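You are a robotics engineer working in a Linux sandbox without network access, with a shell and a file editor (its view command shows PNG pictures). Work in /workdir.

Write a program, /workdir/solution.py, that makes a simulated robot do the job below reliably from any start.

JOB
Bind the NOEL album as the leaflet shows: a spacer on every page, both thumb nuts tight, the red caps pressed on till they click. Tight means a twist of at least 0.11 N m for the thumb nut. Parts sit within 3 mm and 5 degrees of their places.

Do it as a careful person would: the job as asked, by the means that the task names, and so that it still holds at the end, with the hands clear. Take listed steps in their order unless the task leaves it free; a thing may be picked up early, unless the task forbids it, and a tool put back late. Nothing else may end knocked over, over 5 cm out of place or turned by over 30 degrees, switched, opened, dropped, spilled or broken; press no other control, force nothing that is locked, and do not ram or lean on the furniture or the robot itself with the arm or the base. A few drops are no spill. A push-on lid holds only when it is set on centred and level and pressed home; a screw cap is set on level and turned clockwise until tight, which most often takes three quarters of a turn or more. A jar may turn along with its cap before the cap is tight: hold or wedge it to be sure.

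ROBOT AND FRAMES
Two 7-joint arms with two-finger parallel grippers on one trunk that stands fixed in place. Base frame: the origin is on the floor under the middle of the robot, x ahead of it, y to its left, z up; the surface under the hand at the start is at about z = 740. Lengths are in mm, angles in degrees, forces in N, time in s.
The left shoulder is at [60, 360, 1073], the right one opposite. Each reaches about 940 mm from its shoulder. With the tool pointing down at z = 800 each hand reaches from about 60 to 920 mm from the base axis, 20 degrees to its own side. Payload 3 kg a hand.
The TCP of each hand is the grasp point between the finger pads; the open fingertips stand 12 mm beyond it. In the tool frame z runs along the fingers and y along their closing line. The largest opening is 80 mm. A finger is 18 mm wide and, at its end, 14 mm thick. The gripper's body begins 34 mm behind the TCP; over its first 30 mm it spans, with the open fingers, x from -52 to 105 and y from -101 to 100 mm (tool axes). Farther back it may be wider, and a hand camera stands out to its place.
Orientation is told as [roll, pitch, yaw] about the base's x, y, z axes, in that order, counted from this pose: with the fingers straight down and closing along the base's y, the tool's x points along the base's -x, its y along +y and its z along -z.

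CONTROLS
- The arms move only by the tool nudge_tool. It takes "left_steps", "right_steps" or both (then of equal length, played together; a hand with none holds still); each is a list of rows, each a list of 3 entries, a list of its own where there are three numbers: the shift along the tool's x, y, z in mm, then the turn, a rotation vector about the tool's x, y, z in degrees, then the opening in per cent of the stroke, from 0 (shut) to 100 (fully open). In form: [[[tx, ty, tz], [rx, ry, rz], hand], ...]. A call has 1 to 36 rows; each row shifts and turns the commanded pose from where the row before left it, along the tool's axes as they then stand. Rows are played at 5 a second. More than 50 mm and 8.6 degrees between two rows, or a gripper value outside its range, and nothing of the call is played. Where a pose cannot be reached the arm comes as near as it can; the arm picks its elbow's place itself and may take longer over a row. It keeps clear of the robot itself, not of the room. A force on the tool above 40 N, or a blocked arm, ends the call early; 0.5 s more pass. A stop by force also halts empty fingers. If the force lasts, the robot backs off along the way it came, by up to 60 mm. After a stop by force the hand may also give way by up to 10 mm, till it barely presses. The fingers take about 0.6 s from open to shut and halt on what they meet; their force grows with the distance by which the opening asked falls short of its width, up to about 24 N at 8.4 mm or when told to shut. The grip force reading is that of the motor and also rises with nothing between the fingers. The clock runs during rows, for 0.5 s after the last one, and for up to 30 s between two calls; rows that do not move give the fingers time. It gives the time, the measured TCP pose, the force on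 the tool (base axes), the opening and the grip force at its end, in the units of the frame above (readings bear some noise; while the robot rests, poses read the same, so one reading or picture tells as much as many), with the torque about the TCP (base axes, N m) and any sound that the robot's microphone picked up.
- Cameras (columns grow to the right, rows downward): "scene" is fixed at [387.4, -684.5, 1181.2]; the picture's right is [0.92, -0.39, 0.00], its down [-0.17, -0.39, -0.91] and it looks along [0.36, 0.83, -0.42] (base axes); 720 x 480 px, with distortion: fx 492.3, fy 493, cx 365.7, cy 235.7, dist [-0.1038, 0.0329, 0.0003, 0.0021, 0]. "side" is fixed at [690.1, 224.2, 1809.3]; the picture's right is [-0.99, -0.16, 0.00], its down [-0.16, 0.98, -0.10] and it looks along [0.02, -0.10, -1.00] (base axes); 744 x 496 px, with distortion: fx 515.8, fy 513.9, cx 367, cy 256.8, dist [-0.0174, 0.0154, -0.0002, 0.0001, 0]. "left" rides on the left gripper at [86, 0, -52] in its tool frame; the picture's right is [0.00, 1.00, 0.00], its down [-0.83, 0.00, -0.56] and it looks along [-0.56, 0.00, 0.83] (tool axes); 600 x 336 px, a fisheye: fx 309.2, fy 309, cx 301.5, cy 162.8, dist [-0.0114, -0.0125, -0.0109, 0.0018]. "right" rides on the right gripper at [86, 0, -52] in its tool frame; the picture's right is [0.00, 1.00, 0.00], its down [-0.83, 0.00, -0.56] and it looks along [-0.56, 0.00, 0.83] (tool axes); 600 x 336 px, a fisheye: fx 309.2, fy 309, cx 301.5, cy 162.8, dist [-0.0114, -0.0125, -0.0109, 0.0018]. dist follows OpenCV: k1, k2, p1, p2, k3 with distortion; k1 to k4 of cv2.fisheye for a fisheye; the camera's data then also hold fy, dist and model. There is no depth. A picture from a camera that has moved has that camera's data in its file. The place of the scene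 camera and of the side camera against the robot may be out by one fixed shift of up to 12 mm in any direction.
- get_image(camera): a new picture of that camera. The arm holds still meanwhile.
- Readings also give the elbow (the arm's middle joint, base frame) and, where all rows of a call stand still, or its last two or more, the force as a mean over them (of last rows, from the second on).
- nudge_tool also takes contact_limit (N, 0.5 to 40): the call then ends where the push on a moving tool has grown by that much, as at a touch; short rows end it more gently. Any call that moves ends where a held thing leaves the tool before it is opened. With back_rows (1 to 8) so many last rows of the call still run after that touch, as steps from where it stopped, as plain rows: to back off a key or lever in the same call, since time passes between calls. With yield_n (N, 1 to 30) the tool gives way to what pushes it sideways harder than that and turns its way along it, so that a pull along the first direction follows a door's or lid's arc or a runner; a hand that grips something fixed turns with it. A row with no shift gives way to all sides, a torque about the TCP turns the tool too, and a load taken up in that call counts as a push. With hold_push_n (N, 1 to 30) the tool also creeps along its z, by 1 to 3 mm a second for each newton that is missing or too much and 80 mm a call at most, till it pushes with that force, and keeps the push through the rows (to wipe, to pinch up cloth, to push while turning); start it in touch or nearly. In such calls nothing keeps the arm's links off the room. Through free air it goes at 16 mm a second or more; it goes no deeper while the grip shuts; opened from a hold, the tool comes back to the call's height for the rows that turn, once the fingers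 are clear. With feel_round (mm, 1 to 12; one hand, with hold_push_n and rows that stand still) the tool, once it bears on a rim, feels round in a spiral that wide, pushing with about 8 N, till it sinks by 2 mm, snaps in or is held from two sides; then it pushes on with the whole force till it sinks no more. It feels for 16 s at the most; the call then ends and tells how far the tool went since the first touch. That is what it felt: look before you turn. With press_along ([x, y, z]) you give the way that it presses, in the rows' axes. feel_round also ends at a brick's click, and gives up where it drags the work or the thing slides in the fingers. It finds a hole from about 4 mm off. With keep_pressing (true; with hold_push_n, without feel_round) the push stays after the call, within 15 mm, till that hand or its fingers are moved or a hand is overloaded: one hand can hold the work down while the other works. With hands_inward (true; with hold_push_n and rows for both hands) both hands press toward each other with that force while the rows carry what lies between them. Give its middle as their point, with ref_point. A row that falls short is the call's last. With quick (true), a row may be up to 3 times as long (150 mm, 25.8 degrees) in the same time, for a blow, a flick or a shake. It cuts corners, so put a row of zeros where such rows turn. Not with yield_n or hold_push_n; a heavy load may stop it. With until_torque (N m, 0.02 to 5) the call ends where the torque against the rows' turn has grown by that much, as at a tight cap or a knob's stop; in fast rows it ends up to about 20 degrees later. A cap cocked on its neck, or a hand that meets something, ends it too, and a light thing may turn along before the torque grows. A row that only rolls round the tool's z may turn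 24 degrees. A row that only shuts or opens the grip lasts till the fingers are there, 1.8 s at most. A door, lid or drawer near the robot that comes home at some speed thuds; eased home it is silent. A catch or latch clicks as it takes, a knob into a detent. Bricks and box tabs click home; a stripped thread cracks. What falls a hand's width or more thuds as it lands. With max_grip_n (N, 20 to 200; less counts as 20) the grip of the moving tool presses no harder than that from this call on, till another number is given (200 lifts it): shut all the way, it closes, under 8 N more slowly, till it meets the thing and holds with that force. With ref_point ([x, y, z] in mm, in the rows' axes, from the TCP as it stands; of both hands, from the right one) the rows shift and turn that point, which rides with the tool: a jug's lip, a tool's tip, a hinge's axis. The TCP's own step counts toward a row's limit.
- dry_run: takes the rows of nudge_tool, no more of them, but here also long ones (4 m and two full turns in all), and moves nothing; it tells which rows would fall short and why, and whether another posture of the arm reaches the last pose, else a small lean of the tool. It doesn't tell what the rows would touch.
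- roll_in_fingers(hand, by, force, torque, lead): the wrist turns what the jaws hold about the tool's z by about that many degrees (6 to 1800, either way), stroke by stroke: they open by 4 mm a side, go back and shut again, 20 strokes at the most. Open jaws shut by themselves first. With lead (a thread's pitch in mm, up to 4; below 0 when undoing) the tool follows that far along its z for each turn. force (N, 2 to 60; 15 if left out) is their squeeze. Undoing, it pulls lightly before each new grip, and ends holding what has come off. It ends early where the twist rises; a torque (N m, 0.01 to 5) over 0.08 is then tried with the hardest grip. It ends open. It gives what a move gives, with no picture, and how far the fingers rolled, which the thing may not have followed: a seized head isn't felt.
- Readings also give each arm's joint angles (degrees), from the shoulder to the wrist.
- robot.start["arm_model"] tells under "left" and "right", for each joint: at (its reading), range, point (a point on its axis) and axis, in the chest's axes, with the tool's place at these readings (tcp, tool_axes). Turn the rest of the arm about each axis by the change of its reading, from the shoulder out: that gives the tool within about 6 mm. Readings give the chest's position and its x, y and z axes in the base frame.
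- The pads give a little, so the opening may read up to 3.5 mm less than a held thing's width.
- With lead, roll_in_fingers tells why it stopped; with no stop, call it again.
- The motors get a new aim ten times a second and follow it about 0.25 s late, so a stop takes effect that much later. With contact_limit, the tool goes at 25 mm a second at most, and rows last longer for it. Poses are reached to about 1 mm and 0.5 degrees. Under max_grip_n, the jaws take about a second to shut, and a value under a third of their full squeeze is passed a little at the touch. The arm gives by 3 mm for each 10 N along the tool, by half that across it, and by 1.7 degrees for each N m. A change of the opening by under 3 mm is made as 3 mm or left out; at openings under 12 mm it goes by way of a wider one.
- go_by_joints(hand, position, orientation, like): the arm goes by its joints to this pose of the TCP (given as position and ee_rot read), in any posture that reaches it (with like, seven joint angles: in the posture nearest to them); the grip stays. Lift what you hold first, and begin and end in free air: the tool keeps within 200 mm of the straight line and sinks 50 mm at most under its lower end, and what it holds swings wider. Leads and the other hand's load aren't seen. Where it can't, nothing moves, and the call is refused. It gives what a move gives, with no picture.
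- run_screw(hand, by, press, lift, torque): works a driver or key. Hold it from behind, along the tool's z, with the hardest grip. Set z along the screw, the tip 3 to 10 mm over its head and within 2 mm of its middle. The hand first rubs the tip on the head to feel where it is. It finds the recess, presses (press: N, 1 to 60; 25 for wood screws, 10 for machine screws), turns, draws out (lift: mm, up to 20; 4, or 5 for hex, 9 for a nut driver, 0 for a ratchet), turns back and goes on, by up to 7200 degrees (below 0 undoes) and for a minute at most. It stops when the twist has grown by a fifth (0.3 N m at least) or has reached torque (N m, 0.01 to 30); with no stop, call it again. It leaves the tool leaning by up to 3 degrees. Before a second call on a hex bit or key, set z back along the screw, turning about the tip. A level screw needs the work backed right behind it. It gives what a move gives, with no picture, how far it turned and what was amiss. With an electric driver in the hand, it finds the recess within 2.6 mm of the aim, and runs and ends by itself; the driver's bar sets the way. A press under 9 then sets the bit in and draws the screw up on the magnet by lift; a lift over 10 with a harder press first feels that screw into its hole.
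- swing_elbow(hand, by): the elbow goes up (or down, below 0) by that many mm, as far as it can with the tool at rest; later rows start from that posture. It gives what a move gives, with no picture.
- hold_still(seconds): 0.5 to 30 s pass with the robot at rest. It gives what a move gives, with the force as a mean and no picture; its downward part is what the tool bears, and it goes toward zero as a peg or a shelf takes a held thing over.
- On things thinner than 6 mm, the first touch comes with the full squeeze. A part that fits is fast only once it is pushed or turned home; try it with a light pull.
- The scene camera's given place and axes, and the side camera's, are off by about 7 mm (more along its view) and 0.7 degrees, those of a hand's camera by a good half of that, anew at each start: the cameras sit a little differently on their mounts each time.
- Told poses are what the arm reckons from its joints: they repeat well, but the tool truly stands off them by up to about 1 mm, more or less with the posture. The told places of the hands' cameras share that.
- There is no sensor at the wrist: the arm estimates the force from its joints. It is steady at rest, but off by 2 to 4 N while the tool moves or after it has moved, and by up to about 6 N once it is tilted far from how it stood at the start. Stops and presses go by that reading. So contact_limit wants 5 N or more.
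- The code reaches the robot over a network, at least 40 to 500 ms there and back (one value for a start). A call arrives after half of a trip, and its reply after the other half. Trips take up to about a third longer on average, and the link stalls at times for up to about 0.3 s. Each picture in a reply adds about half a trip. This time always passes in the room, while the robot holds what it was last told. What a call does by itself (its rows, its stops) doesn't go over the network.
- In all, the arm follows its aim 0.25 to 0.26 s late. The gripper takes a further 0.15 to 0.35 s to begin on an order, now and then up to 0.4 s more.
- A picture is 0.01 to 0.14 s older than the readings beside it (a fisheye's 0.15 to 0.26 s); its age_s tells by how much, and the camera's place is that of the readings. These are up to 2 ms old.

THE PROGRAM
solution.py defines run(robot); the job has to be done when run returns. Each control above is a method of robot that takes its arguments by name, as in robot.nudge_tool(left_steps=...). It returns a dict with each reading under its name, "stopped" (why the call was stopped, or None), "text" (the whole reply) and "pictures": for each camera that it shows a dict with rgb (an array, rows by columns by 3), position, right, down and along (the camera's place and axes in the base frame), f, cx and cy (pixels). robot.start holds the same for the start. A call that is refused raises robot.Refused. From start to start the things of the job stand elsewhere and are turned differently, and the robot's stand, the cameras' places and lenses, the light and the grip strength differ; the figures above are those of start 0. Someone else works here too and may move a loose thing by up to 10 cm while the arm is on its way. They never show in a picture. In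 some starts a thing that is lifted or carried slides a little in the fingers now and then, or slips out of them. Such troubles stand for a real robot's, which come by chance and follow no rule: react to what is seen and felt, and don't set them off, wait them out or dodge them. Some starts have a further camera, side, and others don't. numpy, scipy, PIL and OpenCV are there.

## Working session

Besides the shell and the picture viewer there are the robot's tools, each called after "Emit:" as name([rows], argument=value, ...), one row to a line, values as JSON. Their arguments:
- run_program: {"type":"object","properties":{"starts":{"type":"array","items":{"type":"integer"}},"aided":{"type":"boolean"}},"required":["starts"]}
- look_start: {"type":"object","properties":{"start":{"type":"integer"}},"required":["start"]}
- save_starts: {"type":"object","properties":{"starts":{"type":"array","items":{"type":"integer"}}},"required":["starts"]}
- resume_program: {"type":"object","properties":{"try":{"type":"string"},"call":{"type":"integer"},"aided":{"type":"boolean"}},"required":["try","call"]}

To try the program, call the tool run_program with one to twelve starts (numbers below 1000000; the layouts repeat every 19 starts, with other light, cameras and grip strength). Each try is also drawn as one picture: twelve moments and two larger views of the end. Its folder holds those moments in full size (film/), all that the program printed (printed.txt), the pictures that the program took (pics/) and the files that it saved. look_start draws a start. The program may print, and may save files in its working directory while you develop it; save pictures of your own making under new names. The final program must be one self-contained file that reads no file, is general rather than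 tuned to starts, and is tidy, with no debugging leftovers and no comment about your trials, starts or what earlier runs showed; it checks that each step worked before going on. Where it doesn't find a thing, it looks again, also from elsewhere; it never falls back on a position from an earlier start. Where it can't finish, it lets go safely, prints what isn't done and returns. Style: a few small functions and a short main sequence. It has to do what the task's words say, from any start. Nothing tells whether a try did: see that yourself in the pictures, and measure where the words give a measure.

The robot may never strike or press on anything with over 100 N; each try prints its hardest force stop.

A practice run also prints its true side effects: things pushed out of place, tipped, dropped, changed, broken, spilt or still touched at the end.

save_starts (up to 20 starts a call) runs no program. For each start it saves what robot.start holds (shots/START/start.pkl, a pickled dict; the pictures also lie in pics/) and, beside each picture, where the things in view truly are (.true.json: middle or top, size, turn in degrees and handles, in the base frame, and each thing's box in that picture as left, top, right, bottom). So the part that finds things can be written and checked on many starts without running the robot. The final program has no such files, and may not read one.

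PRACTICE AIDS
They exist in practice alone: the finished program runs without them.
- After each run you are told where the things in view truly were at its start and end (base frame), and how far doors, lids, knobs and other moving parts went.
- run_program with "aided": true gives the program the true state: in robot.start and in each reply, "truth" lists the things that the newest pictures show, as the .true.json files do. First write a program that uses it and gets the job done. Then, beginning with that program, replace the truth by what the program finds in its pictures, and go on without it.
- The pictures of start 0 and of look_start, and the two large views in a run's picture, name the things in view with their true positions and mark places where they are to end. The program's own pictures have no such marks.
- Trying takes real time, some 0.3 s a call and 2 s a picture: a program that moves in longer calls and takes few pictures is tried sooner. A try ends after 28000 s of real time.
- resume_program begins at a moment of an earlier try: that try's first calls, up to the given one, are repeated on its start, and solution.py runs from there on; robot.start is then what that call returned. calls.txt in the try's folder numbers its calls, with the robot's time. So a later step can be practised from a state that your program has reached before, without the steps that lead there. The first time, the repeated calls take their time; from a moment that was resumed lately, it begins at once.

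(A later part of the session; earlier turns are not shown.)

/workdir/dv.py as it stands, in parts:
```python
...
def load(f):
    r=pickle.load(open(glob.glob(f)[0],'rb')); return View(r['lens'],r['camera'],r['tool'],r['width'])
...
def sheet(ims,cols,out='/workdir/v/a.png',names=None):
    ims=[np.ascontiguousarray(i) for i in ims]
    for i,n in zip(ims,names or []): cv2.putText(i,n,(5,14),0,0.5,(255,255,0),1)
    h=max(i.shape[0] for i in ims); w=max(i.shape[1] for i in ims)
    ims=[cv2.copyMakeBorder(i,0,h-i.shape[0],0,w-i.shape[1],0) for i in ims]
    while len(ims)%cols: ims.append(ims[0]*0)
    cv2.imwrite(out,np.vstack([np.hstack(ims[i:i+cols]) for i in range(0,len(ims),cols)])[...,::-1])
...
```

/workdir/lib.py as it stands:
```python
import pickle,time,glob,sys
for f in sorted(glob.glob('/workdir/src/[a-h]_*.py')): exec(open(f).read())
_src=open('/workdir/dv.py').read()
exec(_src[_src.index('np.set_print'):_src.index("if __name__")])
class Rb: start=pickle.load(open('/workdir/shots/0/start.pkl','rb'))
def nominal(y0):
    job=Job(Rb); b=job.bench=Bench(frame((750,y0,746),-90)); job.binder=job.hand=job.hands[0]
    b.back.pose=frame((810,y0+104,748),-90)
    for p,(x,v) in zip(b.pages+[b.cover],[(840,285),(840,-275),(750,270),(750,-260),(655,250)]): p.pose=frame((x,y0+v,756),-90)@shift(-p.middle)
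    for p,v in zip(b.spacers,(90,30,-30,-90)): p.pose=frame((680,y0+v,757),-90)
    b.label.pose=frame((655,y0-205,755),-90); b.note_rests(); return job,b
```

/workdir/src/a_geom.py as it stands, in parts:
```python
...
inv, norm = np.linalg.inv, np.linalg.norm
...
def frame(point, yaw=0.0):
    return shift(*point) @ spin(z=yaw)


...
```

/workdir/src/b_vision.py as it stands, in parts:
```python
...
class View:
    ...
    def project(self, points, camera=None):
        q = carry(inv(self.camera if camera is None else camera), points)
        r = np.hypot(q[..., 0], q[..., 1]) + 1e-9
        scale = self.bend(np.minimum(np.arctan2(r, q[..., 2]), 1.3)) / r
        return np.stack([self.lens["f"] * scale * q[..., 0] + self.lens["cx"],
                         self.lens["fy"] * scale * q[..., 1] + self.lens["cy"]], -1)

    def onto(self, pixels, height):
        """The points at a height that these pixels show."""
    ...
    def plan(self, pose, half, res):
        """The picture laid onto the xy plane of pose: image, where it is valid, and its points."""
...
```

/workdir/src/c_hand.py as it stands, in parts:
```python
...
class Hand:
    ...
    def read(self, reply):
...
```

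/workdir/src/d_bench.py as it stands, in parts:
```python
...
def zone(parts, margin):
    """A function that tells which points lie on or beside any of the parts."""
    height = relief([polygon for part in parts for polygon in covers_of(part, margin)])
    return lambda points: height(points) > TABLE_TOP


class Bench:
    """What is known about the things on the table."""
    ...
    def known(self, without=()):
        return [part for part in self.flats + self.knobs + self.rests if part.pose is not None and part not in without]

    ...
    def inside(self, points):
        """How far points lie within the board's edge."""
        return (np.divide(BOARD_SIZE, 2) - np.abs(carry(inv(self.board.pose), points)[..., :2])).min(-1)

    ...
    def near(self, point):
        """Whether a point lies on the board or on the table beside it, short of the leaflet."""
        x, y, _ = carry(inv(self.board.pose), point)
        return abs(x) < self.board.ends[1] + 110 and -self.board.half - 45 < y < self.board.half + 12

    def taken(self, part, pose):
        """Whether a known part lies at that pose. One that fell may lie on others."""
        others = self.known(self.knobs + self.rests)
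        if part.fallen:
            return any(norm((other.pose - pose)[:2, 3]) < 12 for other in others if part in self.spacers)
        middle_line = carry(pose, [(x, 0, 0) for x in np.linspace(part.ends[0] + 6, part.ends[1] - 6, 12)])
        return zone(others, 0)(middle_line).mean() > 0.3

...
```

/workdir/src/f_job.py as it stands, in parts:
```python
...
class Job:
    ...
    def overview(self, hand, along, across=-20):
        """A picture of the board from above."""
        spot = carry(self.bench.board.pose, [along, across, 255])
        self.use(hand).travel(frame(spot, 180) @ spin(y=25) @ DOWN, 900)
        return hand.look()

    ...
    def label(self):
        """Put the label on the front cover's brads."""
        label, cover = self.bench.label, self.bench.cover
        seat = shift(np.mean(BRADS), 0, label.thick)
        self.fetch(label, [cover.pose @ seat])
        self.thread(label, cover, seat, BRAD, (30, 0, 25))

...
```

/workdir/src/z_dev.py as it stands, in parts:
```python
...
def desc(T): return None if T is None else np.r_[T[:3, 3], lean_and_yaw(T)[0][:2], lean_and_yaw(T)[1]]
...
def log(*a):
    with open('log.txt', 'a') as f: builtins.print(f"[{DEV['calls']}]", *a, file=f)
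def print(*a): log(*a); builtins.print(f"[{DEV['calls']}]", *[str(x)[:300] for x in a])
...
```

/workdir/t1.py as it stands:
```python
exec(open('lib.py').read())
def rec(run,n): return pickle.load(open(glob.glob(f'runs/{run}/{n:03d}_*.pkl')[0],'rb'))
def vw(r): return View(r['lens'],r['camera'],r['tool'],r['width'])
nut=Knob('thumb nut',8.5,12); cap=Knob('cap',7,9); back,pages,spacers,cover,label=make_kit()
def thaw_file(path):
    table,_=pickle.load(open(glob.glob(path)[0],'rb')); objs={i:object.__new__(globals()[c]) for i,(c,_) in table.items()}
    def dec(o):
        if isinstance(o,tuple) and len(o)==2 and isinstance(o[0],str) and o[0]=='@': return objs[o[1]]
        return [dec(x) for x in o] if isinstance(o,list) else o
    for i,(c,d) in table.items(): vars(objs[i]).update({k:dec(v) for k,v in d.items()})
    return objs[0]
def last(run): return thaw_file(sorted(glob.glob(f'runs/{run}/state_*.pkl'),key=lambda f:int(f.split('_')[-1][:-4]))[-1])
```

View /workdir/v/a.png

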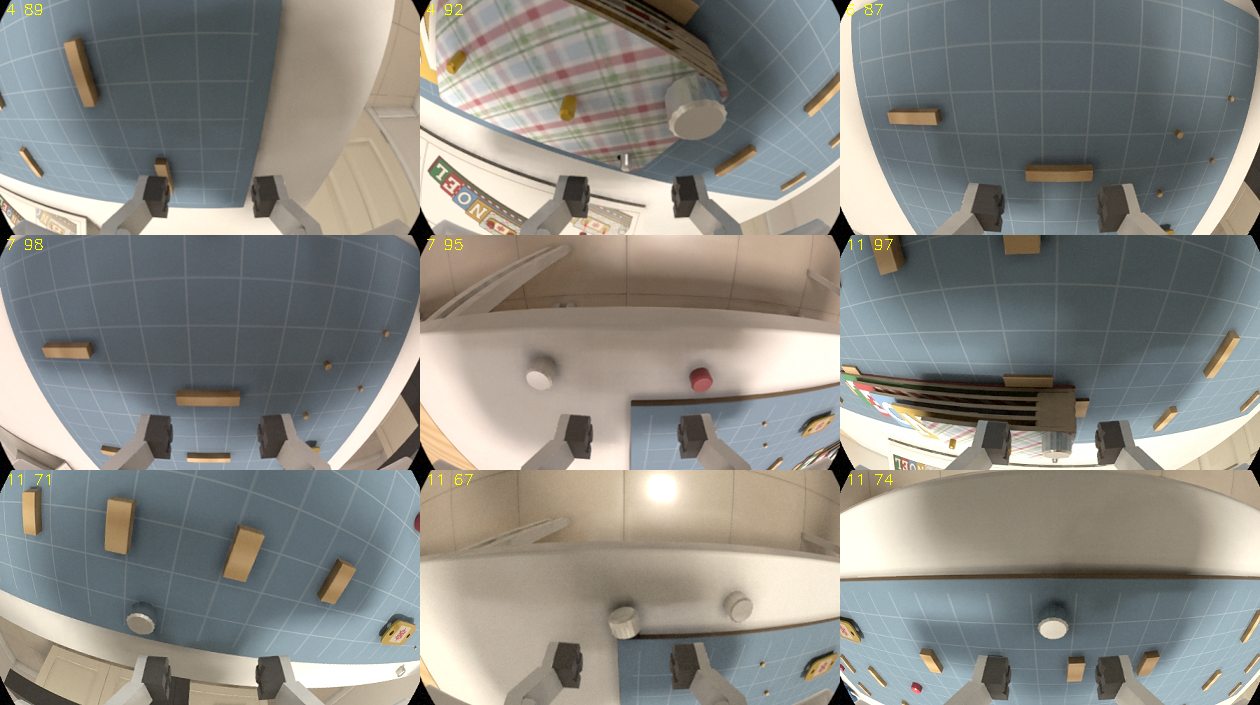

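```bash
cd /workdir && python3 - <<'E'
exec(open('t1.py').read())
j=last('015_start7'); b=j.bench
ims=[]
for n in (94,96):
    v=load(f'runs/015_start7/{n:03d}_*.pkl'); print(v.camera[:3,3])
    im,valid,pts=v.plan(frame((750,35,753),-90),(440,160),0.7); im=(np.clip(im/np.percentile(v.rgb,98),0,1)**0.7*255).astype(np.uint8).copy()
    r=im.astype(float); m=((np.log((r[...,0]+5)/(r[...,2]+5))>0.3)&valid&(r.sum(2)>330)&(b.inside(pts)>5))
    lab,k=ndimage.label(m)
    for i in range(1,k+1):
        p=pts[lab==i]
        if 15<len(p)<2500: print(n,(p.min(0)[:2]+p.max(0)[:2])/2,np.ptp(p,axis=0)[:2])
    ims.append(im.transpose(1,0,2)[::-1])
sheet(ims,1)
print([(desc(r.pose)[:2],r.ends,r.half) for r in b.rests])
E
```

```text
[ 787.09  333.04 1089.61]
94 [836.45 388.85] [38.5  7.7]
94 [747.2 354.9] [39.2  7. ]
94 [653.4 312.2] [39.2  7. ]
94 [653.4 252.7] [11.2  7. ]
94 [638.35 253.05] [3.5 4.9]
94 [669.15 252.35] [6.3 4.9]
94 [756.65 251.3 ] [18.9  7. ]
94 [737.05 250.95] [11.9  6.3]
94 [837.15 244.65] [37.1  7.7]
94 [806.7  159.95] [25.2 10.5]
94 [838.2 126. ] [15.4 29.4]
94 [771.   124.95] [ 7.  28.7]
94 [677.9 127.4] [25.2 12.6]
94 [805.65  87.5 ] [3.5 7. ]
94 [678.25  67.55] [23.1 13.3]
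94 [804.25  42.  ] [3.5 7. ]
94 [784.65  17.15] [23.1 24.5]
94 [829.1   16.45] [16.8 24.5]
94 [677.9    8.05] [25.2 13.3]
94 [776.25 -42.  ] [17.5 32.2]
94 [836.45 -41.65] [20.3 31.5]
94 [805.3  -40.95] [21.  14.7]
94 [678.25 -51.8 ] [24.5 14. ]
94 [807.4 -78.4] [22.4  9.8]
94 [ 837.15 -174.65] [34.3  9.1]
94 [ 747.55 -179.9 ] [34.3 11.2]
[ 788.77 -286.81 1087.67]
96 [654.45 242.2 ] [35.7 12.6]
96 [733.55 236.95] [6.3 4.9]
96 [747.55 235.55] [10.5  2.1]
96 [846.25 229.25] [13.3  2.1]
96 [806.35 141.75] [ 3.5 10.5]
96 [843.1  113.05] [ 8.4 28.7]
96 [678.95 120.05] [24.5 13.3]
96 [770.3 112.7] [ 4.2 28. ]
96 [804.6   96.25] [4.2 9.1]
96 [792.7  74.9] [30.8  2.8]
96 [679.3  60.9] [23.8 12.6]
96 [679.3   1.4] [25.2 12.6]
96 [680.   -57.75] [25.2 11.9]
96 [807.75 -86.1 ] [56.7 18.2]
96 [ 654.1  -152.95] [29.4 24.5]
96 [ 838.9 -182.7] [37.8  8.4]
96 [ 748.95 -187.25] [35.7  7.7]
96 [ 750.  -270.9] [37.8  7. ]
96 [ 839.25 -306.6 ] [38.5  7. ]
[(array([ 632.46, -321.39]), (-2, 2), 2), (array([ 632.27, -271.39]), (-2, 2), 2), (array([ 675.36, -296.23]), (-2, 2), 2), (array([ 675.17, -246.23]), (-2, 2), 2), (array([836.72, 321.12]), (np.float64(-79.8), np.float64(79.8)), 22), (array([ 839.45, -240.15]), (np.float64(-68.6), np.float64(68.6)), 22), (array([747.82, 306.07]), (np.float64(-57.4), np.float64(57.4)), 22), (array([ 749.88, -226.21]), (np.float64(-46.199999999999996), np.float64(46.199999999999996)), 22), (array([653.17, 285.94]), (np.float64(-35.0), np.float64(35.0)), 22), (array([679.12, -56.82]), (-6, 6), 13), (array([677.47,  65.24]), (-6, 6), 13), (array([677.53, 125.37]), (-6, 6), 13), (array([678.69,   3.52]), (-6, 6), 13), (array([ 654.16, -171.9 ]), (np.float64(-20.299999999999997), np.float64(20.299999999999997)), 6)]
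```

View /workdir/v/a.png

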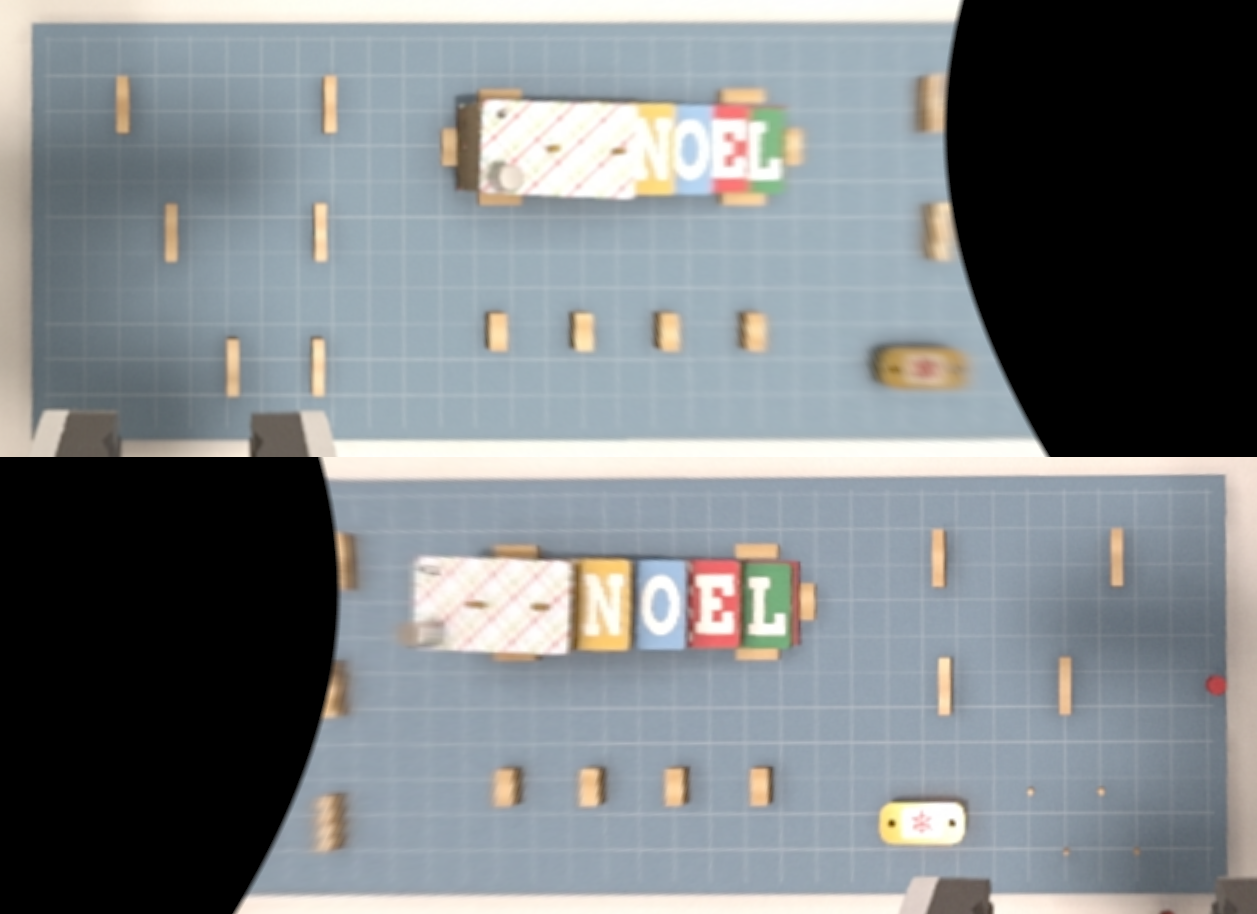

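```bash
cd /workdir && cat > t2.py <<'E'
exec(open('t1.py').read())
import json
def truth(s):
    out={}
    for f in glob.glob(f'shots/{s%19}/pics/*.true.json'):
        for t in json.load(open(f))['things']:
            if t['name'] in('thumb nut','brad cap'): out[tuple(t['centre'])]=(t['name']=='brad cap',t['tilt'])
    return out
def bench_of(r):
    P=r['poses']; b=Bench(P[-1][1])
    for p,(n,T) in zip(b.flats+b.knobs,P): p.pose=T
    return b
E
cat > t3.py <<'E'
exec(open('t2.py').read())
def rings(image):
    gx, gy = np.gradient(cv2.GaussianBlur(np.log(image + 15), (0, 0), 0.9), axis=(0, 1))
    total = 0
    for a in np.linspace(0, np.pi, 12, endpoint=False):
        way = np.array([np.cos(a), np.sin(a)],np.float32)
        strength = np.maximum(norm(gx * way[0] + gy * way[1], axis=2) - norm(gy * way[0] - gx * way[1], axis=2), 0)
        strength = strength / (strength + K)
        for sign in (-1, 1):
            total = total + np.max([np.roll(strength, np.round(sign * r * way).astype(int), (0, 1)) for r in (6.5,7.5,8.5)], 0)
    return cv2.GaussianBlur(total / 24,(0,0),0.8)
K=0.015
rows=[]
for run in sorted(glob.glob('runs/015_*')+glob.glob('runs/009_*')):
    s=int(run.split('start')[1]); fs=sorted(glob.glob(run+'/*overview.pkl'))[:2]
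    if s==2: continue
    b=thaw_file(sorted(glob.glob(run+'/state_*.pkl'),key=lambda f:int(f.split('_')[-1][:-4]))[1 if s!=6 else 2]).bench
    T=truth(s); taken=zone(b.known(b.knobs),3); out=[]
    for f in fs:
        v=load(f); c=v.onto([v.lens['cx'],v.lens['cy']],746)
        im,valid,pts=v.plan(frame((c[0],c[1],754)),(260,300),1.0); R=rings(im)
        col=cv2.GaussianBlur(np.log(im+10),(0,0),2.5)
        ok=ndimage.minimum_filter(valid,9)&~taken(pts)
        for i,j in np.argwhere((R==ndimage.maximum_filter(R,13))&ok&(R>0.2)):
            p=pts[i,j]
            if b.near(p):
                d=min((norm(p[:2]-np.array(t)[:2]),t) for t in T)
                out.append((R[i,j],d[0]<9,d[1] if d[0]<9 else None,col[i,j,0]-col[i,j,1],col[i,j,0]-col[i,j,2],p[:2].round(),norm(p[:2]-c[:2])))
    print(run[5:],end=' ')
    for t in T:
        m=[o for o in out if o[2]==t]
        print(('cap' if T[t][0] else 'nut')+('L' if T[t][1]>20 else '')+('t' if t[2]<749 else 'b'), ' '.join('%.2f(%.2f,%.2f)'%(o[0],o[3],o[4]) for o in sorted(m,key=lambda o:-o[0])[:1]),end=' | ')
    print('FALSE',' '.join('%.2f(%.2f,%.2f)%s'%(o[0],o[3],o[4],o[5].astype(int)) for o in sorted([o for o in out if not o[1]],key=lambda o:-o[0])[:2]))
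E
time python3 t3.py
```

```text
009_start0 nutLt 0.81(0.01,0.07) | capt 0.95(0.88,0.88) | nutt 0.84(0.04,0.17) | capb 0.92(0.95,0.89) | FALSE 0.70(0.03,0.14)[ 589 -285] 0.64(0.37,0.44)[ 826 -369]
009_start1 nutb 0.96(0.09,0.22) | capt 0.93(0.90,0.97) | nutb 0.96(0.04,0.07) | capb 0.92(1.12,1.14) | FALSE 0.70(-0.04,-0.01)[ 690 -336] 0.64(-0.26,-0.51)[ 810 -465]
009_start11 nutt 0.80(0.07,0.20) | capb 0.44(-0.15,-0.20) | nutLt 0.62(0.09,0.25) | capb 0.92(1.10,1.07) | FALSE 0.92(0.38,0.47)[695 -89] 0.91(1.01,1.00)[698 -92]
009_start12 nutb 0.96(0.00,0.02) | capb 0.92(1.07,1.04) | nutb 0.95(-0.00,0.01) | capt 0.94(0.99,1.04) | FALSE 0.65(-0.31,-0.57)[ 811 -466] 0.63(0.36,0.48)[ 833 -470]
009_start14 nutb 0.94(0.01,0.09) | capt 0.94(0.87,0.85) | nutb 0.94(0.01,0.08) | capb 0.90(1.00,0.89) | FALSE 0.67(-0.38,-0.72)[ 809 -417] 0.60(0.27,0.33)[ 826 -418]
009_start3 nutb 0.96(0.10,0.21) | capb 0.91(1.14,1.09) | nutt 0.74(0.15,0.30) | capt 0.94(0.99,1.07) | FALSE 0.63(-0.28,-0.57)[ 809 -368] 0.61(0.05,0.12)[659  89]
009_start5 nutt 0.84(0.03,0.11) | capb 0.92(1.03,1.03) | nutb 0.96(0.01,0.08) | capb 0.92(1.02,1.03) | FALSE 0.64(0.50,0.60)[ 828 -520] 0.64(-0.27,-0.52)[ 905 -544]
009_start9 nutb 0.94(0.00,0.00) | capb 0.92(0.97,0.97) | nutb 0.91(0.00,0.02) | capb 0.91(1.04,1.02) | FALSE 0.63(-0.27,-0.54)[ 812 -465] 0.60(-0.08,-0.11)[728 219]
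015_start0 nutLt 0.80(0.01,0.07) | capt 0.95(0.87,0.87) | nutt 0.85(0.05,0.19) | capb 0.92(0.92,0.88) | FALSE 0.63(0.33,0.41)[ 825 -369] 0.63(-0.36,-0.67)[ 810 -366]
015_start11 nutt 0.78(0.07,0.20) | capb 0.91(0.99,0.97) | nutLt 0.72(0.09,0.25) | capb 0.91(1.11,1.09) | FALSE 0.68(0.09,0.24)[ 596 -369] 0.68(-0.25,-0.50)[ 904 -492]
015_start13 nutb 0.88(0.12,0.27) | capb 0.93(0.06,0.07) | nutb 0.75(0.11,0.24) | capb 0.89(0.83,0.82) | FALSE 0.64(-0.14,-0.22)[ 613 -375] 0.63(-0.30,-0.59)[ 810 -468]
015_start15 nutb 0.94(0.09,0.19) | capb 0.93(1.06,1.01) | nutb 0.92(0.09,0.22) | capb 0.91(0.95,0.93) | FALSE 0.66(-0.29,-0.58)[ 811 -467] 0.63(0.39,0.48)[ 827 -469]
015_start16 nutb 0.83(0.10,0.26) | capb 0.92(1.00,1.00) | nutb 0.96(0.07,0.17) | capb 0.92(1.05,1.02) | FALSE 0.84(-0.06,-0.05)[ 607 -370] 0.64(-0.27,-0.51)[ 903 -491]
015_start17 nutb 0.94(0.11,0.24) | capb 0.91(1.09,1.06) | nutb 0.96(0.02,0.04) | capt 0.95(1.06,1.09) | FALSE 0.62(-0.26,-0.52)[ 813 -466] 0.60(0.42,0.54)[ 829 -469]
015_start4 nutt 0.81(0.13,0.30) | capb 0.91(1.12,1.09) | nutb 0.96(0.08,0.19) | capb 0.91(0.98,0.99) | FALSE 0.71(0.12,0.28)[ 588 -386] 0.64(0.42,0.54)[ 828 -468]
015_start5 nutt 0.83(0.03,0.11) | capb 0.92(1.03,1.04) | nutb 0.96(0.01,0.07) | capb 0.92(1.00,1.02) | FALSE 0.66(-0.26,-0.50)[ 905 -543] 0.66(0.43,0.54)[ 828 -519]
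015_start6 nutt 0.83(0.12,0.30) | capb 0.93(1.08,1.06) | nutt 0.76(0.11,0.28) | capb 0.93(1.00,1.00) | FALSE 0.83(0.09,0.24)[ 582 -346] 0.63(0.49,0.61)[ 825 -468]
015_start7 nutb 0.95(0.10,0.20) | capt 0.95(1.03,1.03) | nutt 0.80(0.14,0.27) | capb 0.93(1.05,0.99) | FALSE 0.78(0.12,0.23)[ 595 -372] 0.66(0.25,0.58)[803 -94]
015_start9 nutb 0.95(0.00,0.00) | capb 0.91(0.96,0.96) | nutb 0.93(0.00,0.02) | capb 0.91(1.05,1.07) | FALSE 0.63(-0.28,-0.54)[ 812 -464] 0.61(0.37,0.48)[ 828 -466]
real	0m9.682s
user	0m8.623s
sys	0m0.303s
```

```bash
cd /workdir && python3 - <<'E'
exec(open('t2.py').read())
ims=[];names=[]
for f in sorted(glob.glob('runs/015_start13/*overview.pkl'))[:2]:
    for p in truth(13):
        v=load(f); u=v.project(np.array(p,float)).round().astype(int); im=np.pad(v.rgb.astype(np.uint8),((40,40),(40,40),(0,0)))
        u=np.clip(u,0,[599,335]); ims.append(cv2.resize(im[u[1]+15:u[1]+65,u[0]+15:u[0]+65],None,fx=3,fy=3,interpolation=cv2.INTER_CUBIC)); names.append(f'{p[:2]}')
sheet(ims,8,names=names)
E
grep -n "" runs/015_start2/log.txt | head -8; ls runs/015_start2/pics | head -12
```

```text
1:[0] survey t=None real=0
2:[26] Mishap: the left camera could not be calibrated
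3:[26] recover left 
4:[30]   #13 follow_board [11.73 -4.78  0.62 -0.03  0.04 -0.2 ] 0.84
5:[30]   follow_board [749.23 128.27 746.     0.     0.   -90.16]
6:[30] survey left t=49.4 real=41
7:[56] Mishap: the left camera could not be calibrated
8:[56] recover left 
000_left.json
000_left.png
000_right.json
000_right.png
000_scene.json
000_scene.png
000_side.json
000_side.png
004_right.json
004_right.png
006_right.json
006_right.png
```

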